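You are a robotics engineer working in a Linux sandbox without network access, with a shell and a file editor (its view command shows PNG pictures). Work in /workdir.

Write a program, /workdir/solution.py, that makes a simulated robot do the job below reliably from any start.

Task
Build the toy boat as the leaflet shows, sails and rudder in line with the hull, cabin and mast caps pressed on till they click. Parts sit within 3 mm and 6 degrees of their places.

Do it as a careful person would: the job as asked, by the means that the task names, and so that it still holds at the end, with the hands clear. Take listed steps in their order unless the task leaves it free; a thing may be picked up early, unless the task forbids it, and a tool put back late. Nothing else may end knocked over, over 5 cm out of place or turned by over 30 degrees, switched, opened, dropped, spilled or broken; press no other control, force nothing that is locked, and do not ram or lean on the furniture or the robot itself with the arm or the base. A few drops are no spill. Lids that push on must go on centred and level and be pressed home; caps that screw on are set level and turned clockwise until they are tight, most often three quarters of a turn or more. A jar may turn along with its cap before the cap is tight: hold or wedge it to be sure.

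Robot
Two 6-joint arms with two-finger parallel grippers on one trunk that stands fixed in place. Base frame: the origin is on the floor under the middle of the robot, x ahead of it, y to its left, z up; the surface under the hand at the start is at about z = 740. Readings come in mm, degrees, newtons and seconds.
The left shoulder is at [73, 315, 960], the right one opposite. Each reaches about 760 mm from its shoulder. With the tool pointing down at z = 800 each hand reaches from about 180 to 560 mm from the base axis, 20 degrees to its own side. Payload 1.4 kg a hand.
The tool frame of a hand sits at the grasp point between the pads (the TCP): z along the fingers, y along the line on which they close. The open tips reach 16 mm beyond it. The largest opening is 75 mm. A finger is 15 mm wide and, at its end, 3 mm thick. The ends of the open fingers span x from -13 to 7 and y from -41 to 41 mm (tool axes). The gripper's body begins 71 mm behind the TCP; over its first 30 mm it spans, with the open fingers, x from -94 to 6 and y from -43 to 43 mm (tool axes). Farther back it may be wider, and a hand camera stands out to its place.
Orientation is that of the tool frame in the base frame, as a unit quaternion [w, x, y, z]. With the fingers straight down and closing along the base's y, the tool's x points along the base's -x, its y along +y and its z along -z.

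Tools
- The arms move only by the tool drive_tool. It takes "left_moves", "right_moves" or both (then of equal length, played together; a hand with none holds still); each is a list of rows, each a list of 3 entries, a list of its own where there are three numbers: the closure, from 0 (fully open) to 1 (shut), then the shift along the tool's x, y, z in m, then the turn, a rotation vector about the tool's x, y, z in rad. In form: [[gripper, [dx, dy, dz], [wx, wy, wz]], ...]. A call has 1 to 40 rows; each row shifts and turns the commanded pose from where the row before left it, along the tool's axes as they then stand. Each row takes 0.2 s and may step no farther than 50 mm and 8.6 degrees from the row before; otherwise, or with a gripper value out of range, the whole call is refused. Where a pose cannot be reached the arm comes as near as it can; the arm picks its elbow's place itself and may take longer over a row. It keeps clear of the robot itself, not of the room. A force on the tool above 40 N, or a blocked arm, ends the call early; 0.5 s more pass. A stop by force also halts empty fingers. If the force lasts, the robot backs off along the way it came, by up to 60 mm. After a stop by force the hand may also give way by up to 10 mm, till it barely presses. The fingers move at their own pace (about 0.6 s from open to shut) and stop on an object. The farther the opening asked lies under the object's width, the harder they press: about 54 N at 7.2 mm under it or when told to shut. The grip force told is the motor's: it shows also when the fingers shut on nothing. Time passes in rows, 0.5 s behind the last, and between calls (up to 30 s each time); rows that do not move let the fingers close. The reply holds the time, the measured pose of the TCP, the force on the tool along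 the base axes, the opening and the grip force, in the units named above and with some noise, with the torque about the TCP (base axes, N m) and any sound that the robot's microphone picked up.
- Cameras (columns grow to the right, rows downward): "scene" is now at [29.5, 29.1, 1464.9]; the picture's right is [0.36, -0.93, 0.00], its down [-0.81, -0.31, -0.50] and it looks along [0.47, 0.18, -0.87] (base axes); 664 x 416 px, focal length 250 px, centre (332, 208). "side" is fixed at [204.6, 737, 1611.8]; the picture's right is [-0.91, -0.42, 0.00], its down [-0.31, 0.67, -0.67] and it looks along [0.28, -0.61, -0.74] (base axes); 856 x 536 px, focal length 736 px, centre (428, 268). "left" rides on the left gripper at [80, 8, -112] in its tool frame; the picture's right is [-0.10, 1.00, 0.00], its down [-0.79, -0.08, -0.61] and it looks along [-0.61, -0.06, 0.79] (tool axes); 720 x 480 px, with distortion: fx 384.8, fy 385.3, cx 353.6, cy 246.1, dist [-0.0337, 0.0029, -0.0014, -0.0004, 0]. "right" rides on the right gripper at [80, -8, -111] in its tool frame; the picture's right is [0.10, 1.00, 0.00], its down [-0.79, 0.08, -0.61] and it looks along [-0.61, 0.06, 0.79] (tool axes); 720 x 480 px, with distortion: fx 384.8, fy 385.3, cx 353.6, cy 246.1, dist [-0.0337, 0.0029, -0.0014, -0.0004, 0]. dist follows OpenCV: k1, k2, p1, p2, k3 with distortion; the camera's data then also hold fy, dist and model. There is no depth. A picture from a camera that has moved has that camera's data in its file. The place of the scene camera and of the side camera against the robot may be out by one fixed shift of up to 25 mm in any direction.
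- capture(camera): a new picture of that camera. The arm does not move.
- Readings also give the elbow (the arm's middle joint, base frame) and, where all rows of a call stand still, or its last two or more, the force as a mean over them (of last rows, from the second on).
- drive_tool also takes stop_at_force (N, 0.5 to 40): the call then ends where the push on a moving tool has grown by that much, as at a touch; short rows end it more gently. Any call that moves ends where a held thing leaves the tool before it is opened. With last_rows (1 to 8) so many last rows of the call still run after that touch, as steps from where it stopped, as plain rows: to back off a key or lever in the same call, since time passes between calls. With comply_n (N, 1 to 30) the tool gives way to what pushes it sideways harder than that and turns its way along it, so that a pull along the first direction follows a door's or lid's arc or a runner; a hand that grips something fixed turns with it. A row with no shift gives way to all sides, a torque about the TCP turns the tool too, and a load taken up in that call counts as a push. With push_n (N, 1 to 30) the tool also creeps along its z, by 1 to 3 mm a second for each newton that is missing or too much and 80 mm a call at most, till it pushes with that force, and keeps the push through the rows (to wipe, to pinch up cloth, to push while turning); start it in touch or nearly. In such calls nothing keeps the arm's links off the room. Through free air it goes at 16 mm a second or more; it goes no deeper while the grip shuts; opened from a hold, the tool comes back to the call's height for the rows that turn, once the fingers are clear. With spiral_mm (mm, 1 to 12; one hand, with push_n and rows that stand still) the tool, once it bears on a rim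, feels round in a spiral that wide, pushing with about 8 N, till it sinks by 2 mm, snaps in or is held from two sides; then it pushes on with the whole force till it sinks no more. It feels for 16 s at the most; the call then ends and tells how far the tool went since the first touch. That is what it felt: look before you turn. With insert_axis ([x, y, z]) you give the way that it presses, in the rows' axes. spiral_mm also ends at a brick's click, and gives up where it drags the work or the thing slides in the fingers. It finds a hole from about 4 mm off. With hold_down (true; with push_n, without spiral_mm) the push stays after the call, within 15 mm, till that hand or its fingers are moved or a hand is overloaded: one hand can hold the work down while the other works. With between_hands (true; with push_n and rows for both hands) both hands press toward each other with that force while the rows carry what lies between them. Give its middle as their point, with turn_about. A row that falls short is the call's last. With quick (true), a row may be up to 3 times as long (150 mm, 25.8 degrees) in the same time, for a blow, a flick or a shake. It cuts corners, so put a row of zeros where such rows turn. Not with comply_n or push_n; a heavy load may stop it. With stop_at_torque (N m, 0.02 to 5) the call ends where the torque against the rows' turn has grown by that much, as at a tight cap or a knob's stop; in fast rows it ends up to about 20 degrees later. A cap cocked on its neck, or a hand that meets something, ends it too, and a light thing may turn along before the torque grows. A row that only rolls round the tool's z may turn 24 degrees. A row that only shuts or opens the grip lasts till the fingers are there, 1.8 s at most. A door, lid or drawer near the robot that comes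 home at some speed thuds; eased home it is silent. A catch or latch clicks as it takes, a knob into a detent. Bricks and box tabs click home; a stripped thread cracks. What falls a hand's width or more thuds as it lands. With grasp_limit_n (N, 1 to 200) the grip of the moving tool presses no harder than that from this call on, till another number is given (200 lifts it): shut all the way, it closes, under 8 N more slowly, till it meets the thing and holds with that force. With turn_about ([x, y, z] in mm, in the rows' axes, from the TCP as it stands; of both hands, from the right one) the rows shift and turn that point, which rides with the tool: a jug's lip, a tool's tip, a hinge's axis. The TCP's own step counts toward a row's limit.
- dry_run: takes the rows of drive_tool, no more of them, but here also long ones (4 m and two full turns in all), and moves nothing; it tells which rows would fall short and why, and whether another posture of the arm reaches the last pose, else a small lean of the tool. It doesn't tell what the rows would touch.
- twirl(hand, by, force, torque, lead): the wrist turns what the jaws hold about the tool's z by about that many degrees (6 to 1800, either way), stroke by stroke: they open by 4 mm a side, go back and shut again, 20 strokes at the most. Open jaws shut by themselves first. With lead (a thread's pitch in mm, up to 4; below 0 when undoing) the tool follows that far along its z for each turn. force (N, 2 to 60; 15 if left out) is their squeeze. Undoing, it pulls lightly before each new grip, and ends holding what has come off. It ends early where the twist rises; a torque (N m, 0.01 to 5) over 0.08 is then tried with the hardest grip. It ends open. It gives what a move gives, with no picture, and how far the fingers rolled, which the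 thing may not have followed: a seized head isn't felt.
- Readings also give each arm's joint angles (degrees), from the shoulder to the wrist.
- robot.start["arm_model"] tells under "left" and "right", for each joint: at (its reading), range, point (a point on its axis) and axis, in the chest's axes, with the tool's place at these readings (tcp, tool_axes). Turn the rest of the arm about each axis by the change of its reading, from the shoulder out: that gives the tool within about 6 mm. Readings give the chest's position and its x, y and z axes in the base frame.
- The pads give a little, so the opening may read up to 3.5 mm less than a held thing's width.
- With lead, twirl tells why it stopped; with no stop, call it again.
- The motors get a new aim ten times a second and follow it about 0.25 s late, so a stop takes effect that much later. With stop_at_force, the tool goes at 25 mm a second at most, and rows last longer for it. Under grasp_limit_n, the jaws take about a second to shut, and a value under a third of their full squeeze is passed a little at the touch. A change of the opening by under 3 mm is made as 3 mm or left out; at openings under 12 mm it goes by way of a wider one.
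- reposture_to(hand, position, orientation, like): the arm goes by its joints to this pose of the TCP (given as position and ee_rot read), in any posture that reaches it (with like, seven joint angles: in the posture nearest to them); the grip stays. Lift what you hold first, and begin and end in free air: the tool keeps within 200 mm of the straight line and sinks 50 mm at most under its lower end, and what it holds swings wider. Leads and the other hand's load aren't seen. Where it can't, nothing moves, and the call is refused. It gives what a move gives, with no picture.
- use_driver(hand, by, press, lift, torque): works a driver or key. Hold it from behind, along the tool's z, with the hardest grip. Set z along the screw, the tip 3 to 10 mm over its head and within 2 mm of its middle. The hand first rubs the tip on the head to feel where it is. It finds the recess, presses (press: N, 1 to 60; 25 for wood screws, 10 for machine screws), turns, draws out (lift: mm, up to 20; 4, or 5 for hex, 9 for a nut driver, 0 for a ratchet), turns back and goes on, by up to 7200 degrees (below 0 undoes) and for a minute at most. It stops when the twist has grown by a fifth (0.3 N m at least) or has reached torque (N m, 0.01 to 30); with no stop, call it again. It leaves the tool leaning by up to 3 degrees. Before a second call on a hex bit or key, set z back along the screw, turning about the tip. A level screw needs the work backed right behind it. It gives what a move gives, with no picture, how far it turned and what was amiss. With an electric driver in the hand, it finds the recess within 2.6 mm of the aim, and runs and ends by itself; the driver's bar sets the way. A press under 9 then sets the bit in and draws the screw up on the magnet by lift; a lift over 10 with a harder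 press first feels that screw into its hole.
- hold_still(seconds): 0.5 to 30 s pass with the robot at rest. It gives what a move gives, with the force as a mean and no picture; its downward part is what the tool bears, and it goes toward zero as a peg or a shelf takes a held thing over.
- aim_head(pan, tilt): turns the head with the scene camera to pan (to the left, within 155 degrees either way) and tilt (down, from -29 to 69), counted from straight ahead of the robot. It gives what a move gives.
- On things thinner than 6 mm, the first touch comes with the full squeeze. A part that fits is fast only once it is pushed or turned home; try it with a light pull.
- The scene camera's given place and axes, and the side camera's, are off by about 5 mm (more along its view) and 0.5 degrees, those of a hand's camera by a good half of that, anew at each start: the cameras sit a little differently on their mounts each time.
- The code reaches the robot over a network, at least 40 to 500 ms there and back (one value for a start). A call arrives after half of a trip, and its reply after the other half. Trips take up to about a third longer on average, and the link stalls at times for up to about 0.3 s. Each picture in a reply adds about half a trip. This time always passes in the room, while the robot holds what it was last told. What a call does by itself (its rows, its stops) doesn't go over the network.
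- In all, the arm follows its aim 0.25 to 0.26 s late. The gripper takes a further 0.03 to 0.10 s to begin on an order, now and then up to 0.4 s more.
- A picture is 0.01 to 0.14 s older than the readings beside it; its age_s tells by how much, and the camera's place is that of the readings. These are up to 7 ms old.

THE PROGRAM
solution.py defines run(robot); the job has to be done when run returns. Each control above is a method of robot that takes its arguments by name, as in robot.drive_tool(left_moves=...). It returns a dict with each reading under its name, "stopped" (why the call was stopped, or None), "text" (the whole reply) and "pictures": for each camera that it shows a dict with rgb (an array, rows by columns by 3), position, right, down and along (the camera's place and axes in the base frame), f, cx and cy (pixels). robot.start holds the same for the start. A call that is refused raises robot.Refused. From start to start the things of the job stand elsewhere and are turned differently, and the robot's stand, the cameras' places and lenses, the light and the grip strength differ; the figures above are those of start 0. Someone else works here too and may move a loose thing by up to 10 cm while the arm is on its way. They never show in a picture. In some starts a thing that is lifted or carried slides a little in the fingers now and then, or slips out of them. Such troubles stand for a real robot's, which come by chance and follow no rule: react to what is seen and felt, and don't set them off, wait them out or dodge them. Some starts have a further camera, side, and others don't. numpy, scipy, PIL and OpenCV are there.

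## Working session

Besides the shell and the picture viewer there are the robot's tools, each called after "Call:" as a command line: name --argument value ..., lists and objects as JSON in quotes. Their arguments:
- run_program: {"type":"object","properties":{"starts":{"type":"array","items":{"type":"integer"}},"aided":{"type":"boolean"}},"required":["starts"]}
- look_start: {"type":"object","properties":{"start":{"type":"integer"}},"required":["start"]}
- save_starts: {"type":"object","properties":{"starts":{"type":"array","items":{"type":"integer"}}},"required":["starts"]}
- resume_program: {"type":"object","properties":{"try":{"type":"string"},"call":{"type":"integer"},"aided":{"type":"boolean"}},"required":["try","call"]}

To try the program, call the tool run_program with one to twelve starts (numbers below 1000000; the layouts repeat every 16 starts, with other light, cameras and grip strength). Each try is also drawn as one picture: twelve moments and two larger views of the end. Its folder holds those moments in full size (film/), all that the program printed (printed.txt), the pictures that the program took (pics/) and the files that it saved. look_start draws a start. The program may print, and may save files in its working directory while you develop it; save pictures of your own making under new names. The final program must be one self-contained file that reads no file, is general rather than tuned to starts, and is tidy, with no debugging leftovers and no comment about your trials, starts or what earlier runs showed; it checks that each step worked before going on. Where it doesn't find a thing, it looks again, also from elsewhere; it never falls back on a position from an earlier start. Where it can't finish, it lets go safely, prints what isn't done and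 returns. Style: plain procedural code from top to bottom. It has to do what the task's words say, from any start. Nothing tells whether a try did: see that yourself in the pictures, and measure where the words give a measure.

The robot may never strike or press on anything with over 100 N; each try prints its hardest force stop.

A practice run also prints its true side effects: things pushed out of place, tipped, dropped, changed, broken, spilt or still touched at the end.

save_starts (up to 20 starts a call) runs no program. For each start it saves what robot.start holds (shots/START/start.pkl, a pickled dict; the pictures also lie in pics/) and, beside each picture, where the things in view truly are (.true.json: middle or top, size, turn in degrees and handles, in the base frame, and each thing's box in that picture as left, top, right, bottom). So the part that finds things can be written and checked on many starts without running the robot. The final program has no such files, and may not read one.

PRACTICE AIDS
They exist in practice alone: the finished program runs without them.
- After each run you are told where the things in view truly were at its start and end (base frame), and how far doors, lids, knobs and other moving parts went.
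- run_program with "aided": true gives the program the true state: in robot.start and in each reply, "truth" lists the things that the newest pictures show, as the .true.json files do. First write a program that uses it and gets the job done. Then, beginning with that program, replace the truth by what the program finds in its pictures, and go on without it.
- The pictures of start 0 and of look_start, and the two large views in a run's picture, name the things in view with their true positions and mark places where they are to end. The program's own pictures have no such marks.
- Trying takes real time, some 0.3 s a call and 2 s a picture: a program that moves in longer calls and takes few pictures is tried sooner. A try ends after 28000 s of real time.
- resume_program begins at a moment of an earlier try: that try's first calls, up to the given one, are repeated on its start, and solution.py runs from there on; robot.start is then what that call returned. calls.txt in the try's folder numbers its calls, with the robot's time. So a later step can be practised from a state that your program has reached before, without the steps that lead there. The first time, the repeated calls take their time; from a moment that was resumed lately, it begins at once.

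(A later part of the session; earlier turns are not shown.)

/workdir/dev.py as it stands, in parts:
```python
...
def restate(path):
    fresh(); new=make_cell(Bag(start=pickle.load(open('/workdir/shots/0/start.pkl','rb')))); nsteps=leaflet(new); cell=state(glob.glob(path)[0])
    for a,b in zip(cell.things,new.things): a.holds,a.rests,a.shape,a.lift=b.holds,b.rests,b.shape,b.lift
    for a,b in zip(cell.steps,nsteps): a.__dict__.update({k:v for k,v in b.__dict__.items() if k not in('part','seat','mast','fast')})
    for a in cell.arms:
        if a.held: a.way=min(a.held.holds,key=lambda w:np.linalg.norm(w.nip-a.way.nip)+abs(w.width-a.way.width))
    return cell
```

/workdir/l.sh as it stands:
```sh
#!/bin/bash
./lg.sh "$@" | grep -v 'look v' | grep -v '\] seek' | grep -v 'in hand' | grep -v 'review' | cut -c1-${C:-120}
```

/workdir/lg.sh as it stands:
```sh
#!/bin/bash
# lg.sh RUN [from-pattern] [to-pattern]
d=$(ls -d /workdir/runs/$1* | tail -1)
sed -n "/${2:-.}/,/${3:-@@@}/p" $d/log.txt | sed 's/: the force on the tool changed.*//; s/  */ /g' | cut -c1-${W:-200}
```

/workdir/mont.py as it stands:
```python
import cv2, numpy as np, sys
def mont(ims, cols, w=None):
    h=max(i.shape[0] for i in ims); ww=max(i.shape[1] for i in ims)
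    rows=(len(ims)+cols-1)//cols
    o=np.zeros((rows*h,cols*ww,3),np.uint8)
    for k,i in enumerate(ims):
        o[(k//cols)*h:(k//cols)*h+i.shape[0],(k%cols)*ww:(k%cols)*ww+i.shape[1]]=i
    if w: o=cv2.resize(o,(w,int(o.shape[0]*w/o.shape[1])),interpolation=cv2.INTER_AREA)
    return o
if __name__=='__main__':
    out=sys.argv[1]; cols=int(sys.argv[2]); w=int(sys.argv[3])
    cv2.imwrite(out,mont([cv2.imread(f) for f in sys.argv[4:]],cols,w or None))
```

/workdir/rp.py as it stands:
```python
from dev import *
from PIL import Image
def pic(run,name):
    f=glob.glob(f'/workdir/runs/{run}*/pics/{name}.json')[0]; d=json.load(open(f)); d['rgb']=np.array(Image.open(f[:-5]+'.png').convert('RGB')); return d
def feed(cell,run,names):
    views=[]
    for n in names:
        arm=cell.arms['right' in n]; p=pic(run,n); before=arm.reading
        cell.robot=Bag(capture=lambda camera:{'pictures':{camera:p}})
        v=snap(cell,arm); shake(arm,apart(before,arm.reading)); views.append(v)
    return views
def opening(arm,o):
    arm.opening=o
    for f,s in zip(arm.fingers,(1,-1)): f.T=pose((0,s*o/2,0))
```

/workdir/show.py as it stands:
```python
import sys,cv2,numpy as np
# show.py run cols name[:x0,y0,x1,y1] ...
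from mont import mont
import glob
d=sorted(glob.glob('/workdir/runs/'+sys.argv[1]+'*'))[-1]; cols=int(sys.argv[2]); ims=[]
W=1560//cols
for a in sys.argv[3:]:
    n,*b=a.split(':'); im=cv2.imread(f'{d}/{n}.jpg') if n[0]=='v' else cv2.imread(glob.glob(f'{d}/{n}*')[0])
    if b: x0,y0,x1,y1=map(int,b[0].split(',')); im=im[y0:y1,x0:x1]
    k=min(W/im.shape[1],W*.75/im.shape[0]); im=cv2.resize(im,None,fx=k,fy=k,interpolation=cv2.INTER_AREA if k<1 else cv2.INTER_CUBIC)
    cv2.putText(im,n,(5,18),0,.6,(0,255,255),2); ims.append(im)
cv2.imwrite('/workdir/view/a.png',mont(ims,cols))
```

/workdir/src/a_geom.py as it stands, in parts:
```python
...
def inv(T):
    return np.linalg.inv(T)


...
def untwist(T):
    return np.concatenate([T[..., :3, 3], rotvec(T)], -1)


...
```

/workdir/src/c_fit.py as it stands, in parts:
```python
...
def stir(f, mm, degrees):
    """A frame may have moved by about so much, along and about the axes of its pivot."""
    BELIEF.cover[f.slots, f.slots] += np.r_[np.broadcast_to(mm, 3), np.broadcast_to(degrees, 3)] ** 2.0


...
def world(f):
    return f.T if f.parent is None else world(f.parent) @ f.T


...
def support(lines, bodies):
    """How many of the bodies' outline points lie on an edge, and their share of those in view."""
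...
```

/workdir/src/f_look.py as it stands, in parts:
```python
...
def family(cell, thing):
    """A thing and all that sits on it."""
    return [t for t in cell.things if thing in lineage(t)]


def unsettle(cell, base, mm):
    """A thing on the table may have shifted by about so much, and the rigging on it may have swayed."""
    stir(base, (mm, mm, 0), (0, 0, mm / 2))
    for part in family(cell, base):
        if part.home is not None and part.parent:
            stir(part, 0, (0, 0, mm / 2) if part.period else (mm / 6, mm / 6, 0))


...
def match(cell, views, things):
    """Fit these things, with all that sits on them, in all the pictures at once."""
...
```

Call:
run_program --starts '[300,301,302,303,304,305,306,307]' --aided true

```text
start 300: the program ran to its end; ended at 1699 s after 1135 calls; force stops 1, the hardest at 40 N; side effects: none; picture: runs/035_start300/film.png
truly, at the start (base frame, mm): boat hull middle [554.0, 78.0, 773.0], turned 92.0 degrees; ballast weight middle [410.0, -69.0, 756.0], turned 2.0 degrees; life ring middle [400.0, 87.0, 747.0], turned -67.0 degrees; rudder middle [478.0, 321.0, 769.0], turned 72.0 degrees; mast middle [420.0, 464.0, 827.0], turned -108.0 degrees; white sail middle [461.0, 427.0, 831.0], turned -108.0 degrees; mast middle [402.0, 407.0, 827.0], turned -108.0 degrees; red sail middle [508.0, 412.0, 831.0], turned -108.0 degrees; boat cabin middle [614.0, -275.0, 751.0], turned 131.0 degrees; mast cap middle [449.0, -169.0, 750.0], turned -116.0 degrees; mast cap middle [467.0, 10.0, 750.0], turned 167.0 degrees; rigging block middle [451.0, 406.0, 777.0], turned -108.0 degrees
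truly, at the end (base frame, mm): boat hull middle [316.0, 33.0, 773.0], turned -76.0 degrees; ballast weight middle [321.0, 14.0, 779.0], turned 2.0 degrees; life ring middle [297.0, 113.0, 788.0], turned -134.0 degrees; rudder middle [281.0, 174.0, 771.0], turned -76.0 degrees; mast middle [307.0, 67.0, 855.0], turned 164.0 degrees; white sail middle [533.0, 422.0, 766.0], turned -104.0 degrees; mast middle [333.0, -37.0, 855.0], turned -128.0 degrees; red sail middle [324.0, 3.0, 858.0], turned -77.0 degrees; boat cabin middle [296.0, 493.0, 751.0], turned -90.0 degrees; mast cap middle [371.0, 17.0, 749.0], turned -86.0 degrees; mast cap middle [333.0, -35.0, 930.0], turned -162.0 degrees; rigging block middle [424.0, 397.0, 777.0], turned -90.0 degrees
TROUBLE 153 the cabin slipped from the fingers
TROUBLE 215 the cabin is out of reach
TROUBLE 280 the cabin is out of reach
TROUBLE 300 the fingers missed the cabin
TROUBLE 459 the cabin does not go in
FAILED cabin the cabin does not go in
TROUBLE 548 the life ring slipped from the fingers
TROUBLE 602 the rigging block is not where it was
TROUBLE 719 the red sail slipped from the fingers
TROUBLE 820 the white sail slipped from the fingers
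TROUBLE 832 the white sail is out of reach
TROUBLE 844 the white sail is out of reach
TROUBLE 856 the white sail is out of reach
TROUBLE 868 the white sail is out of reach
FAILED sail the white sail is out of reach
TROUBLE 957 the mast cap slipped from the fingers
TROUBLE 995 the mast cap is out of reach
TROUBLE 1035 the mast cap is out of reach
TROUBLE 1075 the mast cap is out of reach
TROUBLE 1123 the mast cap is out of reach
FAILED cap the mast cap is out of reach
DONE 14 1135

start 301: the program ran to its end; ended at 812 s after 602 calls; force stops 0; side effects: none; picture: runs/035_start301/film.png
truly, at the start (base frame, mm): boat hull middle [475.0, 119.0, 773.0], turned 168.0 degrees; ballast weight middle [626.0, 240.0, 756.0], turned 0.0 degrees; life ring middle [599.0, -144.0, 747.0], turned -84.0 degrees; rudder middle [500.0, 359.0, 769.0], turned 101.0 degrees; mast middle [379.0, 455.0, 827.0], turned -79.0 degrees; white sail middle [433.0, 443.0, 831.0], turned -79.0 degrees; mast middle [391.0, 396.0, 827.0], turned -79.0 degrees; red sail middle [482.0, 453.0, 831.0], turned -79.0 degrees; boat cabin middle [499.0, -115.0, 751.0], turned 64.0 degrees; mast cap middle [443.0, -8.0, 750.0], turned 156.0 degrees; mast cap middle [591.0, -42.0, 750.0], turned -24.0 degrees; rigging block middle [435.0, 420.0, 777.0], turned -79.0 degrees
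truly, at the end (base frame, mm): boat hull middle [310.0, 41.0, 773.0], turned -106.0 degrees; ballast weight middle [305.0, 21.0, 779.0], turned -90.0 degrees; life ring middle [331.0, 120.0, 788.0], turned -27.0 degrees; rudder middle [349.0, 180.0, 771.0], turned -105.0 degrees; mast middle [319.0, 74.0, 855.0], turned -120.0 degrees; white sail middle [407.0, 172.0, 773.0], turned 12.0 degrees; mast middle [289.0, -32.0, 855.0], turned -136.0 degrees; red sail middle [573.0, 215.0, 746.0], turned -169.0 degrees; boat cabin middle [304.0, 21.0, 791.0], turned 74.0 degrees; mast cap middle [319.0, 74.0, 930.0], turned -160.0 degrees; mast cap middle [289.0, -32.0, 930.0], turned -27.0 degrees; rigging block middle [435.0, 420.0, 777.0], turned -79.0 degrees
TROUBLE 108 the cabin slipped from the fingers
TROUBLE 347 the red sail slipped from the fingers
TROUBLE 355 the red sail is out of reach
TROUBLE 363 the red sail is out of reach
TROUBLE 371 the red sail is out of reach
TROUBLE 379 the red sail is out of reach
FAILED sail the red sail is out of reach
TROUBLE 395 the white sail slipped from the fingers
TROUBLE 407 the white sail is out of reach
TROUBLE 419 the white sail is out of reach
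TROUBLE 431 the white sail is out of reach
TROUBLE 461 the white sail is out of reach
FAILED sail the white sail is out of reach
TROUBLE 475 the mast cap slipped from the fingers
DONE 14 602

start 302: the program ran to its end; ended at 961 s after 734 calls; force stops 0; side effects: none; picture: runs/035_start302/film.png
truly, at the start (base frame, mm): boat hull middle [531.0, 82.0, 773.0], turned -177.0 degrees; ballast weight middle [312.0, -247.0, 756.0], turned 102.0 degrees; life ring middle [645.0, -45.0, 747.0], turned -90.0 degrees; rudder middle [444.0, 225.0, 769.0], turned 71.0 degrees; mast middle [388.0, 368.0, 827.0], turned -109.0 degrees; white sail middle [428.0, 331.0, 831.0], turned -109.0 degrees; mast middle [368.0, 312.0, 827.0], turned -109.0 degrees; red sail middle [475.0, 315.0, 831.0], turned -109.0 degrees; boat cabin middle [569.0, -193.0, 751.0], turned 97.0 degrees; mast cap middle [565.0, -284.0, 750.0], turned -19.0 degrees; mast cap middle [506.0, -414.0, 750.0], turned -151.0 degrees; rigging block middle [418.0, 311.0, 777.0], turned -109.0 degrees
truly, at the end (base frame, mm): boat hull middle [331.0, 4.0, 773.0], turned -120.0 degrees; ballast weight middle [321.0, -13.0, 779.0], turned 55.0 degrees; life ring middle [372.0, 75.0, 788.0], turned -60.0 degrees; rudder middle [403.0, 130.0, 771.0], turned -120.0 degrees; mast middle [349.0, 36.0, 855.0], turned 157.0 degrees; white sail middle [369.0, 73.0, 858.0], turned -119.0 degrees; mast middle [295.0, -59.0, 855.0], turned 116.0 degrees; red sail middle [316.0, -23.0, 858.0], turned -120.0 degrees; boat cabin middle [442.0, -80.0, 751.0], turned 38.0 degrees; mast cap middle [297.0, -57.0, 930.0], turned -17.0 degrees; mast cap middle [350.0, 39.0, 930.0],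 turned -90.0 degrees; rigging block middle [418.0, 311.0, 777.0], turned -109.0 degrees
TROUBLE 125 the cabin slipped from the fingers
TROUBLE 153 the cabin is out of reach
TROUBLE 169 the cabin is out of reach
TROUBLE 185 the cabin is out of reach
TROUBLE 201 the cabin is out of reach
FAILED cabin the cabin is out of reach
TROUBLE 216 the rudder slipped from the fingers
TROUBLE 282 the life ring slipped from the fingers
TROUBLE 390 the mast slipped from the fingers
TROUBLE 660 the mast cap is not where it was
DONE 14 734

start 303: the program ran to its end; ended at 525 s after 370 calls; force stops 0; side effects: none; picture: runs/035_start303/film.png
truly, at the start (base frame, mm): boat hull middle [545.0, 20.0, 773.0], turned 159.0 degrees; ballast weight middle [616.0, -127.0, 756.0], turned -75.0 degrees; life ring middle [446.0, -360.0, 747.0], turned 18.0 degrees; rudder middle [547.0, 228.0, 769.0], turned 84.0 degrees; mast middle [461.0, 357.0, 827.0], turned -96.0 degrees; white sail middle [508.0, 329.0, 831.0], turned -96.0 degrees; mast middle [454.0, 297.0, 827.0], turned -96.0 degrees; red sail middle [558.0, 323.0, 831.0], turned -96.0 degrees; boat cabin middle [262.0, -200.0, 751.0], turned 99.0 degrees; mast cap middle [609.0, -286.0, 750.0], turned -92.0 degrees; mast cap middle [415.0, -105.0, 750.0], turned 110.0 degrees; rigging block middle [503.0, 307.0, 777.0], turned -96.0 degrees
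truly, at the end (base frame, mm): boat hull middle [309.0, 61.0, 773.0], turned -89.0 degrees; ballast weight middle [310.0, 41.0, 779.0], turned 31.0 degrees; life ring middle [308.0, 144.0, 788.0], turned 68.0 degrees; rudder middle [547.0, 228.0, 769.0], turned 84.0 degrees; mast middle [461.0, 357.0, 827.0], turned -96.0 degrees; white sail middle [508.0, 329.0, 831.0], turned -96.0 degrees; mast middle [454.0, 297.0, 827.0], turned -96.0 degrees; red sail middle [558.0, 323.0, 831.0], turned -96.0 degrees; boat cabin middle [309.0, 41.0, 791.0], turned 91.0 degrees; mast cap middle [609.0, -286.0, 750.0], turned -92.0 degrees; mast cap middle [415.0, -105.0, 750.0], turned 110.0 degrees
TROUBLE 94 the ballast slipped from the fingers
TROUBLE 154 the cabin slipped from the fingers
TROUBLE 233 the rigging block is not where it was
TROUBLE 247 the rigging block is not where it was
TROUBLE 260 the rigging block is not where it was
TROUBLE 273 the rigging block is not where it was
TROUBLE 287 the rigging block is not where it was
FAILED rudder the rigging block is not where it was
TROUBLE 313 the life ring slipped from the fingers
DONE 14 370

start 304: the program ran to its end; ended at 1476 s after 1171 calls; force stops 0; side effects: none; picture: runs/035_start304/film.png
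truly, at the start (base frame, mm): boat hull middle [385.0, 117.0, 773.0], turned 167.0 degrees; ballast weight middle [454.0, -85.0, 756.0], turned 90.0 degrees; life ring middle [613.0, 61.0, 747.0], turned 44.0 degrees; rudder middle [566.0, 375.0, 769.0], turned 119.0 degrees; mast middle [422.0, 430.0, 827.0], turned -61.0 degrees; white sail middle [476.0, 434.0, 831.0], turned -61.0 degrees; mast middle [451.0, 377.0, 827.0], turned -61.0 degrees; red sail middle [520.0, 458.0, 831.0], turned -61.0 degrees; boat cabin middle [354.0, -118.0, 751.0], turned 179.0 degrees; mast cap middle [583.0, 170.0, 750.0], turned -165.0 degrees; mast cap middle [636.0, 3.0, 750.0], turned -10.0 degrees; rigging block middle [485.0, 413.0, 777.0], turned -61.0 degrees
truly, at the end (base frame, mm): boat hull middle [315.0, 56.0, 773.0], turned -75.0 degrees; ballast weight middle [320.0, 38.0, 779.0], turned -27.0 degrees; life ring middle [293.0, 136.0, 788.0], turned -123.0 degrees; rudder middle [279.0, 197.0, 771.0], turned -75.0 degrees; mast middle [307.0, 93.0, 855.0], turned -23.0 degrees; white sail middle [298.0, 133.0, 858.0], turned -77.0 degrees; mast middle [334.0, -14.0, 855.0], turned -133.0 degrees; red sail middle [323.0, 26.0, 858.0], turned -75.0 degrees; boat cabin middle [320.0, 37.0, 791.0], turned -75.0 degrees; mast cap middle [332.0, -11.0, 930.0], turned 169.0 degrees; mast cap middle [363.0, -169.0, 749.0], turned -170.0 degrees
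TROUBLE 59 the ballast has been moved
TROUBLE 62 the ballast has been moved
TROUBLE 79 the ballast slipped from the fingers
TROUBLE 165 the cabin slipped from the fingers
TROUBLE 226 the rudder slipped from the fingers
TROUBLE 388 the life ring slipped from the fingers
TROUBLE 482 the mast has come down beside its seat
TROUBLE 521 the rigging block has been moved
TROUBLE 538 the mast slipped from the fingers
TROUBLE 607 the red sail slipped from the fingers
TROUBLE 788 the mast cap slipped from the fingers
TROUBLE 913 the mast cap does not go in
TROUBLE 1009 the hull is not where it was
TROUBLE 1075 the hull is not where it was
TROUBLE 1129 the mast cap is not in line with its seat
FAILED cap the mast cap is not in line with its seat
DONE 14 1171

start 305: the program ran to its end; ended at 1138 s after 837 calls; force stops 0; side effects: none; picture: runs/035_start305/film.png
truly, at the start (base frame, mm): boat hull middle [453.0, 102.0, 773.0], turned -12.0 degrees; ballast weight middle [683.0, -97.0, 756.0], turned 103.0 degrees; life ring middle [528.0, -118.0, 747.0], turned 29.0 degrees; rudder middle [544.0, 262.0, 769.0], turned 89.0 degrees; mast middle [447.0, 382.0, 827.0], turned -91.0 degrees; white sail middle [496.0, 359.0, 831.0], turned -91.0 degrees; mast middle [445.0, 322.0, 827.0], turned -91.0 degrees; red sail middle [546.0, 357.0, 831.0], turned -91.0 degrees; boat cabin middle [640.0, -33.0, 751.0], turned -69.0 degrees; mast cap middle [540.0, -27.0, 750.0], turned 151.0 degrees; mast cap middle [654.0, -364.0, 750.0], turned -161.0 degrees; rigging block middle [493.0, 336.0, 777.0], turned -91.0 degrees
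truly, at the end (base frame, mm): boat hull middle [312.0, 40.0, 773.0], turned -106.0 degrees; ballast weight middle [306.0, 20.0, 779.0], turned 160.0 degrees; life ring middle [335.0, 119.0, 788.0], turned 27.0 degrees; rudder middle [352.0, 179.0, 771.0], turned -104.0 degrees; mast middle [321.0, 76.0, 855.0], turned -69.0 degrees; white sail middle [331.0, 117.0, 858.0], turned -104.0 degrees; mast middle [291.0, -32.0, 855.0], turned -136.0 degrees; red sail middle [349.0, 261.0, 762.0], turned -135.0 degrees; boat cabin middle [306.0, 21.0, 791.0], turned 74.0 degrees; mast cap middle [291.0, -32.0, 930.0], turned 145.0 degrees; mast cap middle [322.0, 79.0, 930.0], turned -103.0 degrees; rigging block middle [493.0, 336.0, 777.0], turned -91.0 degrees
TROUBLE 74 the ballast slipped from the fingers
TROUBLE 103 the hull has been moved
TROUBLE 173 the cabin slipped from the fingers
TROUBLE 376 the rudder slipped from the fingers
TROUBLE 519 the mast slipped from the fingers
TROUBLE 598 the red sail slipped from the fingers
TROUBLE 610 the red sail is out of reach
TROUBLE 616 the red sail is out of reach
TROUBLE 646 the red sail is out of reach
TROUBLE 658 the red sail is out of reach
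FAILED sail the red sail is out of reach
DONE 14 837

start 306: the program ran to its end; ended at 797 s after 532 calls; force stops 0; side effects: none; picture: runs/035_start306/film.png
truly, at the start (base frame, mm): boat hull middle [530.0, 24.0, 773.0], turned 146.0 degrees; ballast weight middle [323.0, -77.0, 756.0], turned -56.0 degrees; life ring middle [311.0, -247.0, 747.0], turned -121.0 degrees; rudder middle [547.0, 207.0, 769.0], turned 58.0 degrees; mast middle [524.0, 360.0, 827.0], turned -122.0 degrees; white sail middle [555.0, 315.0, 831.0], turned -122.0 degrees; mast middle [492.0, 309.0, 827.0], turned -122.0 degrees; red sail middle [597.0, 288.0, 831.0], turned -122.0 degrees; boat cabin middle [506.0, -249.0, 751.0], turned 126.0 degrees; mast cap middle [566.0, -255.0, 750.0], turned 94.0 degrees; mast cap middle [516.0, -131.0, 750.0], turned 157.0 degrees; rigging block middle [540.0, 297.0, 777.0], turned -122.0 degrees
truly, at the end (base frame, mm): boat hull middle [344.0, 83.0, 773.0], turned -61.0 degrees; ballast weight middle [354.0, 65.0, 779.0], turned -69.0 degrees; life ring middle [305.0, 156.0, 788.0], turned 134.0 degrees; rudder middle [275.0, 210.0, 771.0], turned -61.0 degrees; mast middle [326.0, 116.0, 855.0], turned -113.0 degrees; white sail middle [306.0, 152.0, 858.0], turned -61.0 degrees; mast middle [456.0, 176.0, 764.0], turned -22.0 degrees; red sail middle [571.0, 305.0, 831.0], turned -100.0 degrees; boat cabin middle [354.0, 65.0, 791.0], turned 119.0 degrees; mast cap middle [325.0, 118.0, 930.0], turned 148.0 degrees; mast cap middle [516.0, -131.0, 750.0], turned 157.0 degrees
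TROUBLE 231 the life ring slipped from the fingers
TROUBLE 280 the rigging block is not where it was
TROUBLE 305 the mast slipped from the fingers
TROUBLE 316 the mast is not where it was
TROUBLE 324 the mast is out of reach
TROUBLE 332 the mast is out of reach
FAILED mast the mast is out of reach
TROUBLE 358 the mast has come down beside its seat
TROUBLE 451 the mast cap has been moved
TROUBLE 468 the mast cap slipped from the fingers
DONE 14 532

start 307: the program ran to its end; ended at 1084 s after 737 calls; force stops 0; side effects: none; picture: runs/035_start307/film.png
truly, at the start (base frame, mm): boat hull middle [440.0, 220.0, 773.0], turned 38.0 degrees; ballast weight middle [493.0, -80.0, 756.0], turned -23.0 degrees; life ring middle [379.0, -58.0, 747.0], turned 117.0 degrees; rudder middle [441.0, 410.0, 769.0], turned 56.0 degrees; mast middle [425.0, 563.0, 827.0], turned -124.0 degrees; white sail middle [454.0, 517.0, 831.0], turned -124.0 degrees; mast middle [391.0, 514.0, 827.0], turned -124.0 degrees; red sail middle [495.0, 489.0, 831.0], turned -124.0 degrees; boat cabin middle [589.0, 9.0, 751.0], turned 115.0 degrees; mast cap middle [421.0, -201.0, 750.0], turned -138.0 degrees; mast cap middle [609.0, -132.0, 750.0], turned -158.0 degrees; rigging block middle [439.0, 500.0, 777.0], turned -124.0 degrees
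truly, at the end (base frame, mm): boat hull middle [312.0, 37.0, 773.0], turned -106.0 degrees; ballast weight middle [355.0, -33.0, 752.0], turned -46.0 degrees; life ring middle [334.0, 115.0, 788.0], turned 90.0 degrees; rudder middle [351.0, 176.0, 771.0], turned -106.0 degrees; mast middle [323.0, 73.0, 855.0], turned -143.0 degrees; white sail middle [335.0, 112.0, 858.0], turned -106.0 degrees; mast middle [293.0, -33.0, 855.0], turned 67.0 degrees; red sail middle [306.0, 6.0, 858.0], turned -108.0 degrees; boat cabin middle [307.0, 17.0, 791.0], turned 74.0 degrees; mast cap middle [325.0, 75.0, 930.0], turned -71.0 degrees; mast cap middle [295.0, -31.0, 930.0], turned -143.0 degrees; rigging block middle [413.0, 498.0, 777.0], turned -108.0 degrees
TROUBLE 84 the ballast slipped from the fingers
TROUBLE 100 the ballast is out of reach
TROUBLE 108 the ballast is out of reach
TROUBLE 116 the ballast is out of reach
TROUBLE 124 the ballast is out of reach
FAILED ballast the ballast is out of reach
TROUBLE 139 the cabin slipped from the fingers
TROUBLE 229 the rudder slipped from the fingers
TROUBLE 233 the rigging block is not where it was
TROUBLE 344 the mast slipped from the fingers
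TROUBLE 581 the mast cap slipped from the fingers
TROUBLE 660 the mast cap slipped from the fingers
TROUBLE 677 the mast cap has been moved
DONE 14 737
```

```bash
cd /workdir; for d in runs/035_*; do echo == $d; grep -E 'DROP|TROUBLE|FAILED' $d/log.txt | sed 's/  */ /g; s/slipped from the fingers/slip/' | grep -v ' slip$' | awk '{k=$0; sub(/^\[[^]]*\]/,"",k); if(k!=p) print; p=k}' | cut -c1-150; done
```

```text
== runs/035_start300
[152 210] DROP cabin travel [353.8 -74.9 827.7] opening 0.0 -> []
[215 324] TROUBLE the cabin is out of reach
[300 457] TROUBLE the fingers missed the cabin
[459 654] TROUBLE the cabin does not go in
[459 654] FAILED cabin the cabin does not go in
[547 762] DROP life ring travel [364.8 94.3 822.2] opening 0.0 -> [([396.0, 92.0, 747.0], -71.0, 0)]
[602 820] TROUBLE the rigging block is not where it was
[718 965] DROP red sail travel [444.2 129.3 900.7] opening 0.0 -> [([354.0, 267.0, 746.0], -148.0, 90)]
[819 1090] DROP white sail travel [417. 306.4 859. ] opening 0.0 -> [([533.0, 422.0, 766.0], -104.0, 115)]
[832 1116] TROUBLE the white sail is out of reach
[868 1200] FAILED sail the white sail is out of reach
[956 1304] DROP mast cap travel [338.2 43.2 957. ] opening 0.0 -> [([371.0, 17.0, 749.0], -86.0, 88)]
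[995 1381] TROUBLE the mast cap is out of reach
[1123 1651] FAILED cap the mast cap is out of reach
== runs/035_start301
[107 156] DROP cabin travel [305.1 19.1 840.1] opening 0.0 -> [([460.0, -81.0, 751.0], 22.0, 0)]
[346 454] DROP red sail travel [494.1 289.5 859.4] opening 0.0 -> [([573.0, 215.0, 746.0], -169.0, 90)]
[355 473] TROUBLE the red sail is out of reach
[379 542] FAILED sail the red sail is out of reach
[394 561] DROP white sail travel [420.3 211.1 897.6] opening 0.0 -> [([402.0, 169.0, 772.0], 17.0, 90)]
[407 586] TROUBLE the white sail is out of reach
[461 686] FAILED sail the white sail is out of reach
[474 700] DROP mast cap lift [599.6 -42.2 771.3] opening 0.0 -> [([591.0, -43.0, 750.0], -24.0, 0)]
== runs/035_start302
[124 180] DROP cabin travel [317.6 -15.1 807.6] opening 0.0 -> [([442.0, -80.0, 751.0], 38.0, 180)]
[153 229] TROUBLE the cabin is out of reach
[201 370] FAILED cabin the cabin is out of reach
[215 395] DROP rudder lift [445.9 228.8 818.7] opening 0.0 -> [([444.0, 225.0, 769.0], 70.0, 3)]
[281 467] DROP life ring lift [641.5 -51.3 766. ] opening 0.0 -> [([642.0, -46.0, 747.0], -90.0, 0)]
[389 606] DROP mast lift [389.4 364.5 801. ] opening 4.3 -> [([389.0, 368.0, 828.0], -126.0, 1)]
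[660 965] TROUBLE the mast cap is not where it was
== runs/035_start303
[93 136] DROP ballast travel [537.3 -41.1 799.3] opening 0.0 -> [([518.0, -129.0, 756.0], -31.0, 180)]
[153 192] DROP cabin lift [ 258.3 -200.3 774.7] opening 0.0 -> [([261.0, -200.0, 751.0], 99.0, 0)]
[233 294] TROUBLE the rigging block is not where it was
[287 424] FAILED rudder the rigging block is not where it was
[312 455] DROP life ring travel [ 482.6 -240.3 800.6] opening 0.0 -> [([470.0, -310.0, 747.0], 23.0, 0)]
== runs/035_start304
[59 109] TROUBLE the ballast has been moved
[78 124] DROP ballast travel [396.2 -41.9 797.2] opening 0.0 -> [([453.0, -105.0, 752.0], 51.0, 90)]
[164 230] DROP cabin travel [ 352.7 -115.2 910.6] opening 0.0 -> [([360.0, -116.0, 751.0], 179.0, 0)]
[225 306] DROP rudder travel [378.1 231.9 833. ] opening 0.0 -> [([349.0, 235.0, 746.0], -152.0, 90)]
[387 550] DROP life ring travel [455.4 96.1 834.2] opening 0.0 -> [([511.0, 73.0, 761.0], 23.0, 90)]
[464 652] DROP mast lift [446.7 382.7 788.3] opening 8.3 -> [([452.0, 378.0, 828.0], -61.0, 1)]
[482 686] TROUBLE the mast has come down beside its seat
[521 742] TROUBLE the rigging block has been moved
[537 757] DROP mast travel [341.9 134.8 823.2] opening 0.0 -> [([334.0, -16.0, 855.0], -133.0, 0)]
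[606 839] DROP red sail lift [524.6 346.9 807.9] opening 0.0 -> [([494.0, 365.0, 831.0], -34.0, 1)]
[787 1088] DROP mast cap lift [632.1 4.3 759.9] opening 0.0 -> [([636.0, 4.0, 750.0], -10.0, 0)]
[913 1260] TROUBLE the mast cap does not go in
[1009 1402] TROUBLE the hull is not where it was
[1129 1720] TROUBLE the mast cap is not in line with its seat
[1129 1720] FAILED cap the mast cap is not in line with its seat
== runs/035_start305
[73 117] DROP ballast travel [441.5 44.7 809.3] opening 0.0 -> [([378.0, -44.0, 756.0], 134.0, 0)]
[103 157] TROUBLE the hull has been moved
[172 232] DROP cabin travel [614.7 -64.2 789.2] opening 0.0 -> [([609.0, -62.0, 751.0], -56.0, 0)]
[375 487] DROP rudder lift [542.5 272.1 812.7] opening 0.0 -> [([544.0, 262.0, 769.0], 89.0, 4)]
[518 672] DROP mast travel [413.1 197.6 817.5] opening 0.0 -> [([413.0, 143.0, 745.0], 168.0, 90)]
[597 768] DROP red sail travel [407.1 60.4 915.1] opening 0.0 -> [([349.0, 261.0, 762.0], -135.0, 106)]
[610 792] TROUBLE the red sail is out of reach
[658 894] FAILED sail the red sail is out of reach
== runs/035_start306
[230 352] DROP life ring travel [ 322.7 -220.1 824.4] opening 0.0 -> [([308.0, -247.0, 747.0], -121.0, 0)]
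[280 424] TROUBLE the rigging block is not where it was
[304 460] DROP mast travel [464.8 210.7 809.3] opening 0.0 -> [([456.0, 179.0, 764.0], -22.0, 107)]
[316 473] TROUBLE the mast is not where it was
[324 492] TROUBLE the mast is out of reach
[332 517] FAILED mast the mast is out of reach
[344 536] DROP mast lift [493.3 357.3 780. ] opening 8.5 -> [([491.0, 358.0, 828.0], -109.0, 1)]
[358 570] TROUBLE the mast has come down beside its seat
[451 727] TROUBLE the mast cap has been moved
[467 741] DROP mast cap travel [ 582. -126.9 829.2] opening 0.0 -> [([604.0, -187.0, 750.0], 103.0, 0)]
== runs/035_start307
[83 129] DROP ballast travel [330.5 11.7 804.4] opening 0.0 -> [([355.0, -33.0, 752.0], -46.0, 90)]
[100 159] TROUBLE the ballast is out of reach
[124 232] FAILED ballast the ballast is out of reach
[138 250] DROP cabin lift [586.2 16.1 780.8] opening 0.0 -> [([585.0, 8.0, 751.0], 135.0, 0)]
[228 355] DROP rudder lift [437. 422.2 812.5] opening 0.0 -> [([442.0, 412.0, 769.0], 78.0, 4)]
[233 362] TROUBLE the rigging block is not where it was
[343 514] DROP mast travel [436.3 239. 830.8] opening 0.0 -> [([446.0, 188.0, 745.0], -176.0, 90)]
[580 870] DROP mast cap travel [578.3 -91.8 824.7] opening 0.0 -> [([605.0, -129.0, 750.0], -157.0, 0)]
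[659 970] DROP mast cap travel [344.5 60.2 946.8] opening 0.0 -> [([371.0, 29.0, 750.0], -102.0, 0)]
[677 1026] TROUBLE the mast cap has been moved
```

```bash
cd /workdir && W=220 ./lg.sh 035_start303 '^\[2[12][0-9] ' '^\[262 ' | head -60
```

```text
[210 262] look v048 cabin 167/0.92 hull 382/0.92
[210 262] off [-0.2 -0.1] 2.7 0.2 0.1 False [0.6 0.2 0.5]
[212 265] look v049 cabin 148/0.92 hull 406/0.96
[212 265] off [ 0. -0.2] -3.7 0.2 0.1 False [0.6 0.2 0.5]
[213 266] pressed [0. 0.2 0. 0.5 0.1 0. ] [ 0.3 0.3 -0.7] [ 0.2 0.1 -0.1] 1.1 [-0.3 0.9 8. ] None
[214 268] pressed [-0. 0.3 0.1 1. 0.1 0. ] [ 0.4 -0.1 -1.1] [ 0.1 0.2 -0.1] 0.8 [0.6 0.7 9.6] None
[215 269] pressed [-0.1 0.4 0.2 1.4 0.1 0. ] [ 0.3 -0.4 -1.3] [-0. 0.2 0.1] 0.5 [ 0.5 2.2 10.7] None
[216 270] pressed [-0. 0.6 0.4 1.7 0.2 0.1] [-0.8 0. -2. ] [-0.2 0.3 0. ] -0.1 [ 0.3 0.7 12.7] None
[217 271] pressed [-0.1 0.6 0.7 1.8 0.3 0.1] [-0.5 -0.4 -2.3] [-0.2 0.1 0. ] -0.5 [-1.8 -2.4 12.7] None
[218 272] pressed [-0.1 0.5 1.1 2. 0.4 0.1] [-0.5 -1. -2.5] [-0.1 0.1 0. ] -0.6 [-0.9 0.4 13.1] None
[219 274] says heard: snap
[219 274] pressed [-0. 0.7 1.1 2.4 0.6 0.2] [-0.7 -0.8 -3.7] [-0.1 0.1 0. ] -1.9 [-0.4 0.5 14.8] None
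[220 275] pressed [-0. 0.4 0.7 1.4 0.4 0.1] [ 0.2 0.1 -2.4] [-0.1 -0.1 -0.1] -0.6 [-0.6 -0.5 8. ] None
[221 276] pressed [-0. 0.3 0.4 0.9 0.2 0.1] [-0. 0.5 -2. ] [-0.2 -0. -0.1] -0.2 [-0.2 0.5 5.1] None
[222 277] pressed [-0. 0.2 0.2 0.5 0.1 0. ] [-0.3 0.9 -2. ] [-0.2 -0. -0.1] -0.1 [-2.9 -1.9 3. ] None
[225 280] look v050 hull 367/0.98 cabin 171/0.98
[225 280] seen on cabin hull 171.0 0.98
[225 280] result cabin [-0. -0.1] 0.3 0.9 -0.4 True
[225 280] == state cabin
[225 280] plan rudder left 4.5 [ 0. 0. 180.] -89.1 [-5. 0. 9.5]
[230 288] look v051 rigging_block 146/0.99 mast 60/1.00 red_sail 97/0.92 white_sail 153/0.70 rudder 101/0.87
[233 290] look v052 rigging_block 29/0.17 red_sail 74/0.29 white_sail 33/0.38 rudder 12/0.10
[233 294] TROUBLE the rigging block is not where it was
[233 294] == state trouble
[237 311] seek rigging block 0.57 415 0.97 [505.1 307.2 740. ] -97
[241 318] seek rigging block 0.71 595 0.94 [508. 304.3 739.9] -97
[241 318] plan rudder left 4.3 [ 0. 0. 180.] -89.2 [-5. 0. 9.5]
[244 323] look v053 rigging_block 145/0.99 mast 58/1.00 red_sail 78/0.74 white_sail 70/0.32 rudder 93/0.82
[247 325] look v054 rigging_block 2/0.01 mast 2/1.00 red_sail 13/0.05 white_sail 12/0.13 rudder 16/0.13
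[247 331] TROUBLE the rigging block is not where it was
[247 331] == state trouble
[251 342] seek rigging block 0.57 420 0.98 [504.7 307.1 740. ] -97
[255 348] seek rigging block 0.72 584 0.92 [508.7 304.3 739.9] -97
[255 349] plan rudder left 4.3 [ 0. 0. 180.] -89.2 [-5. 0. 9.5]
[258 354] look v055 rigging_block 146/0.99 mast 62/1.00 red_sail 82/0.83 white_sail 81/0.37 rudder 89/0.82
[260 355] look v056 rigging_block 4/0.02 mast 4/1.00 red_sail 13/0.05 white_sail 15/0.15 rudder 10/0.08
[260 359] TROUBLE the rigging block is not where it was
[260 359] == state trouble
[264 373] seek rigging block 0.57 421 0.97 [505.1 307.1 740. ] -97
[268 381] seek rigging block 0.71 591 0.94 [509.5 304.1 739.9] -97
[268 382] plan rudder left 4.3 [ 0. 0. 180.] -89.2 [-5. 0. 9.5]
[271 387] look v057 rigging_block 149/0.99 mast 63/1.00 red_sail 98/1.00 white_sail 119/0.56 rudder 90/0.83
[273 388] look v058 rigging_block 3/0.02 mast 2/1.00 red_sail 58/0.23 white_sail 3/0.03 rudder 15/0.12
[273 392] TROUBLE the rigging block is not where it was
[273 392] == state trouble
[277 406] seek rigging block 0.56 417 0.98 [505.7 306.5 740. ] -97
[281 412] seek rigging block 0.73 597 0.93 [509.7 304. 739.9] -97
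[281 413] plan rudder left 4.3 [ 0. 0. 180.] -89.2 [-5. 0. 9.5]
[284 418] look v059 rigging_block 148/0.99 mast 61/1.00 red_sail 97/0.99 white_sail 101/0.46 rudder 92/0.83
[287 420] look v060 rigging_block 1/0.01 mast 4/1.00 red_sail 19/0.08 white_sail 11/0.12 rudder 14/0.11
[287 424] TROUBLE the rigging block is not where it was
[287 424] == state trouble
[287 424] FAILED rudder the rigging block is not where it was
[287 424] == state rudder
[291 434] seek rigging block 0.56 374 0.95 [505.6 307.1 740. ] -97
[295 440] seek rigging block 0.70 519 0.91 [509.9 304.4 739.9] -97
[295 441] plan life ring right 2.2 [ 0. -10. 0.] 45.7 [0. 0. 8.8]
[300 445] look v061 life_ring 87/1.00
[302 447] look v062 life_ring 92/0.98
[304 448] at grip life ring [-0.3 0.1 0. 0. 0. 0. ]
```

```bash
cd /workdir && C=150 ./l.sh 035_start304 '^\[787 ' '^\[1009 ' | head -90
```

```text
[787 1088] DROP mast cap lift [632.1 4.3 759.9] opening 0.0 -> [([636.0, 4.0, 750.0], -10.0, 0)]
[788 1088] TROUBLE the mast cap slipped from the fingers
[788 1088] == state trouble
[796 1094] plan mast cap right 1.8 [ 0. -42. 0.] 59.7 [ 0. 0. 12.5]
[806 1104] at grip mast cap [ 0.9 0.3 -0.4 -0.1 0.2 0.1]
[807 1105] gripped 16.8 18
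[812 1113] off [-5.2 -4.3] 24.2 1.0 0.0 False [2.9 0.5 1.1]
[816 1119] off [-1. -0.3] 4.1 1.3 0.0 False [2.1 0.3 0.7]
[820 1124] off [ 0. -1.1] 4.0 0.4 0.0 False [1.8 0.3 0.7]
[824 1130] off [-0.5 -0.7] 3.1 0.3 0.0 False [1.6 0.3 0.6]
[825 1132] truth white sail [297. 134. 857.] -77.0 4
[826 1133] off [-0.1 -0.8] -1.7 1.2 0.0 True [1.8 0.3 0.7]
[830 1139] off [-0.4 -0.8] 3.9 0.4 0.0 False [1.5 0.3 0.6]
[834 1144] off [-0.5 0.5] 3.0 0.2 0.0 False [1.4 0.2 0.6]
[836 1148] off [0.3 0.4] -1.6 1.3 0.0 True [1.7 0.3 0.6]
[840 1154] off [-1. 0.2] 4.4 0.2 0.0 False [1.5 0.2 0.6]
[844 1159] off [1. 1.3] 4.9 0.5 0.0 False [1.4 0.2 0.6]
[848 1164] off [-0.6 0.2] 3.3 0.4 0.0 False [1.3 0.2 0.5]
[850 1168] off [0.3 0.6] -1.7 1.2 0.0 True [1.6 0.3 0.6]
[854 1174] off [-1.3 1.1] 3.8 0.3 0.0 False [1.4 0.2 0.5]
[858 1179] off [0.3 0.1] 4.8 0.4 0.0 False [1.3 0.2 0.5]
[860 1183] off [ 0.8 -0.5] -1.7 1.8 0.0 True [1.6 0.3 0.6]
[864 1189] off [ 0.5 -0.8] 3.9 0.2 0.0 False [1.4 0.3 0.6]
[868 1194] off [ 0.9 -0.4] 3.8 0.2 0.0 False [1.3 0.2 0.5]
[872 1199] off [-0. -0.3] 4.2 0.5 0.0 False [1.3 0.2 0.5]
[874 1202] off [-0.4 -0.1] -1.8 0.8 0.0 True [1.6 0.3 0.6]
[878 1208] off [-0.3 -0.1] 3.9 0.4 0.0 False [1.4 0.3 0.6]
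[880 1212] off [1.5 0.7] -1.9 0.4 0.0 True [1.7 0.3 0.6]
[884 1217] off [-1.2 1.1] 3.1 0.6 0.0 False [1.4 0.3 0.6]
[888 1222] off [-0.3 -0.1] 4.1 0.2 0.0 False [1.4 0.2 0.5]
[890 1225] off [ 0.5 -1.3] -1.9 0.8 0.0 True [1.7 0.3 0.6]
[894 1231] off [-0.1 -1.2] 3.6 0.1 0.0 False [1.5 0.3 0.6]
[898 1236] off [ 0.5 -0.9] 5.0 0.1 0.0 False [1.4 0.3 0.6]
[902 1241] off [0.4 0. ] 4.4 0.3 0.0 False [1.3 0.2 0.5]
[904 1245] off [1.4 0.1] -2.0 1.4 0.0 True [1.6 0.3 0.6]
[908 1251] off [ 0.2 -0.2] 4.1 0.2 0.0 False [1.4 0.3 0.6]
[910 1255] off [ 1.7 -0.3] -2.0 1.1 0.0 True [1.7 0.3 0.7]
[913 1260] TROUBLE the mast cap does not go in
[913 1260] == state trouble
[920 1273] down [ 359.7 -168.4 737.9] 0.7
[923 1276] plan mast cap right 1.2 [ 0. -28. 0.] 59.5 [ 0. 0. 12.5]
[931 1280] at grip mast cap [ 0.8 -0.2 0.1 -0.1 0.1 0. ]
[932 1281] gripped 16.8 18
[937 1289] off [-5.9 -3.3] 23.6 1.0 0.0 False [2.5 0.4 1.5]
[941 1294] off [0.4 0.1] 3.8 0.1 0.0 False [1.8 0.3 1.1]
[943 1298] off [1.4 0.2] -2.6 1.0 0.0 True [1.8 0.3 1.1]
[945 1303] says stopped in row 5 (right hand)
[946 1304] off [ 0.3 -1.1] -2.3 2.3 0.0 True [1.9 0.3 1.1]
[950 1310] off [1.4 2. ] 3.7 1.4 0.0 False [1.5 0.2 0.9]
[954 1315] off [-0.4 2.5] 3.6 0.5 0.0 False [1.4 0.2 0.8]
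[958 1320] off [-0. -0.7] 2.0 0.1 0.0 False [1.3 0.2 0.8]
[960 1323] off [ 1.8 -0.7] -2.8 0.7 0.0 False [1.3 0.3 0.8]
[962 1327] truth mast [308. 95. 855.] -23.0 5
[963 1328] off [ 1.2 -0.9] -3.4 2.8 0.0 True [1.6 0.3 1. ]
[965 1334] says stopped in row 5 (right hand)
[966 1335] off [ 7.6 -0.7] -2.1 3.1 0.0 True [1.6 0.3 1. ]
[970 1341] off [ 7.6 -0.2] 1.1 2.1 0.0 False [1.4 0.2 0.9]
[974 1346] off [ 0.7 -0.2] 4.5 0.2 0.0 False [1.3 0.2 0.8]
[976 1349] off [3.8 0.2] -2.9 1.2 0.0 False [1.3 0.3 0.8]
[980 1354] off [-3.5 -1.4] 1.1 1.2 0.0 False [1.3 0.3 0.7]
[984 1359] off [ 0.1 -0.3] 1.5 0.5 0.0 False [1.2 0.2 0.7]
[986 1362] off [3.6 0.1] -2.6 0.5 0.0 False [1.2 0.3 0.8]
[990 1367] off [-3.6 1.3] 0.8 0.6 0.0 False [1.1 0.2 0.7]
[994 1372] off [0.2 1.2] 5.8 0.1 0.0 False [1.1 0.2 0.7]
[998 1376] off [-0.5 0.7] 2.5 0.3 0.0 False [1.1 0.2 0.7]
[1000 1379] off [1.5 0.7] -2.6 0.4 0.0 False [1.2 0.3 0.7]
[1003 1385] off [0.1 0.3] -3.7 2.9 0.0 True [1.6 0.3 0.9]
[1006 1391] off [-1.2 0.3] -3.7 2.3 0.0 True [1.7 0.3 1. ]
```

```bash
cd /workdir && python show.py 035_start303 2 v051_0 v052_0 v057_0 v058_0; grep -n "says\|travel" runs/035_start303/log.txt | sed -n 1,30p | cut -c1-200
```

```text
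57:[93 136] DROP ballast travel [537.3 -41.1 799.3] opening 0.0 -> [([518.0, -129.0, 756.0], -31.0, 180)]
111:[179 224]   says stopped in row 7 (right hand): the force on the tool changed by as much as was asked; the commanded pose now lies on the row's line, as far along as the tool got
120:[190 239]   says stopped in row 8 (right hand): the force on the tool changed by as much as was asked; the commanded pose now lies on the row's line, as far along as the tool got
146:[219 274]   says heard: snap
199:[312 455] DROP life ring travel [ 482.6 -240.3  800.6] opening 0.0 -> [([470.0, -310.0, 747.0], 23.0, 0)]
```

View /workdir/view/a.png

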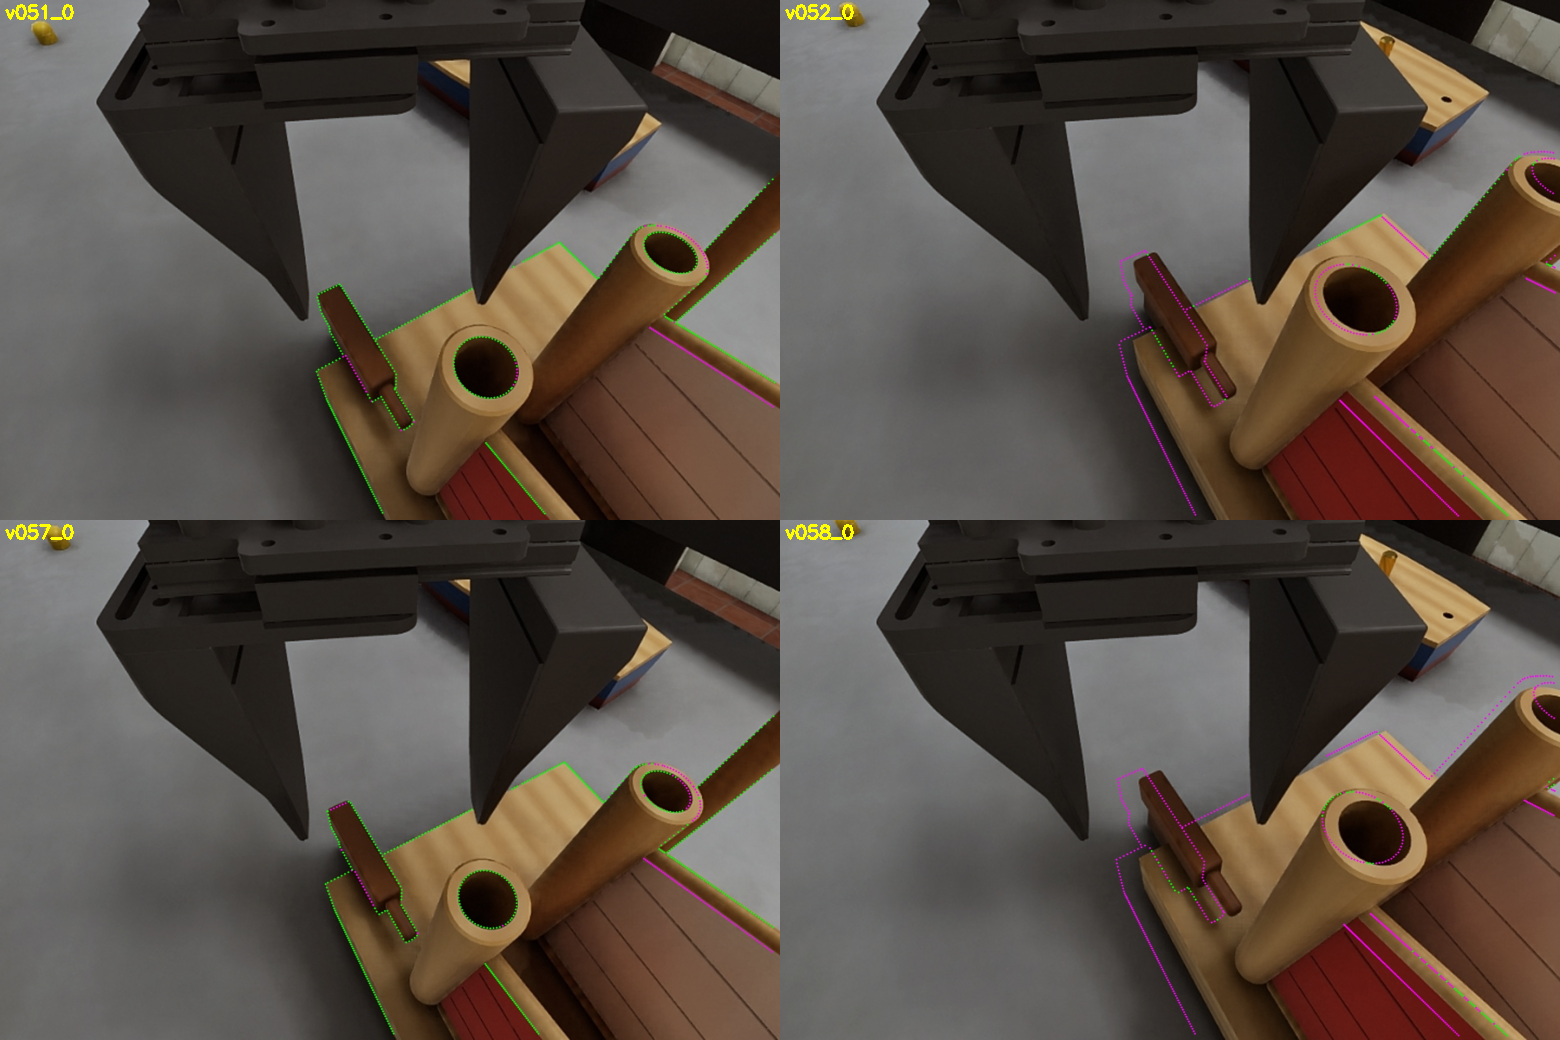

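```bash
cd /workdir && export OPENBLAS_NUM_THREADS=1 && cat >> rp.py <<'E'


def pics_of(run):
    """call number -> picture name"""
    d=glob.glob(f'/workdir/runs/{run}*')[0]
    calls=[int(l.split()[0]) for l in open(d+'/calls.txt') if 'capture' in l]
    names=sorted((f.split('/')[-1][:-4] for f in glob.glob(d+'/pics/*.png')),key=lambda n:int(n.split('_')[0]))
    return dict(zip(calls[::-1],names[::-1]))
E
cat > t_a.py <<'E'
from rp import *
run='035_start303'; m=pics_of(run); print([(c,m[c]) for c in sorted(m) if 220<c<262])
for a,b in ((230,233),(244,247)):
  cell=restate(f'runs/{run}/state_0225*'); arm=cell.arms[0]; opening(arm,59.2)
  unsettle(cell,cell.block,4); v=feed(cell,run,[m[a]]); lines=match(cell,v,[cell.block]); print(support(lines,[cell.block]),arm.q)
  A=inv(world(cell.block))@world(arm.tool); R0=arm.reading
  v=feed(cell,run,[m[b]]); print(arm.q); B0=inv(world(cell.block))@world(arm.tool)
  unsettle(cell,cell.block,1); stir(arm.tool,3,1.2); lines=match(cell,v,[cell.block]); print([support(lines,[t]) for t in family(cell,cell.block)])
  B=inv(world(cell.block))@world(arm.tool); print('moved',untwist(inv(A)@B0),'surprise',untwist(inv(B0)@B))
E
python t_a.py
```

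```text
[(225, '257_right'), (230, '263_left'), (233, '266_left'), (237, '271_left'), (241, '275_left'), (244, '279_left'), (247, '282_left'), (251, '286_left'), (255, '291_left'), (258, '294_left'), (260, '296_left')]
(np.float64(146.0), np.float64(0.9931972789115646)) [  12.6    57.27   50.19   77.76   89.88 -111.01]
[  12.83   60.82   48.42   75.25   90.1  -109.22]
[(np.float64(163.0), np.float64(0.9878787878787879)), (np.float64(1.0), np.float64(1.0)), (0.0, 0.0), (np.float64(156.0), np.float64(0.6419753086419753)), (np.float64(74.0), np.float64(0.7789473684210526)), (np.float64(103.0), np.float64(0.8583333333333333))]
moved [ 2.31  9.96 20.84 -0.71  0.48 -1.56] surprise [ 2.12  5.81 -5.32 -0.99  0.33 -0.05]
(np.float64(51.0), np.float64(0.34459459459459457)) [  12.98   58.1    48.45   77.97   91.09 -108.84]
[  13.19   60.95   47.94   75.14   90.94 -109.13]
[(np.float64(163.0), np.float64(0.9939024390243902)), (np.float64(3.0), np.float64(1.0)), (0.0, 0.0), (np.float64(150.0), np.float64(0.6329113924050633)), (np.float64(67.0), np.float64(0.7790697674418605)), (np.float64(99.0), np.float64(0.8181818181818182))]
moved [-0.35  9.04 21.33 -0.52 -0.01  0.49] surprise [-2.27  3.1  -2.71 -0.46 -0.13  0.62]
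```

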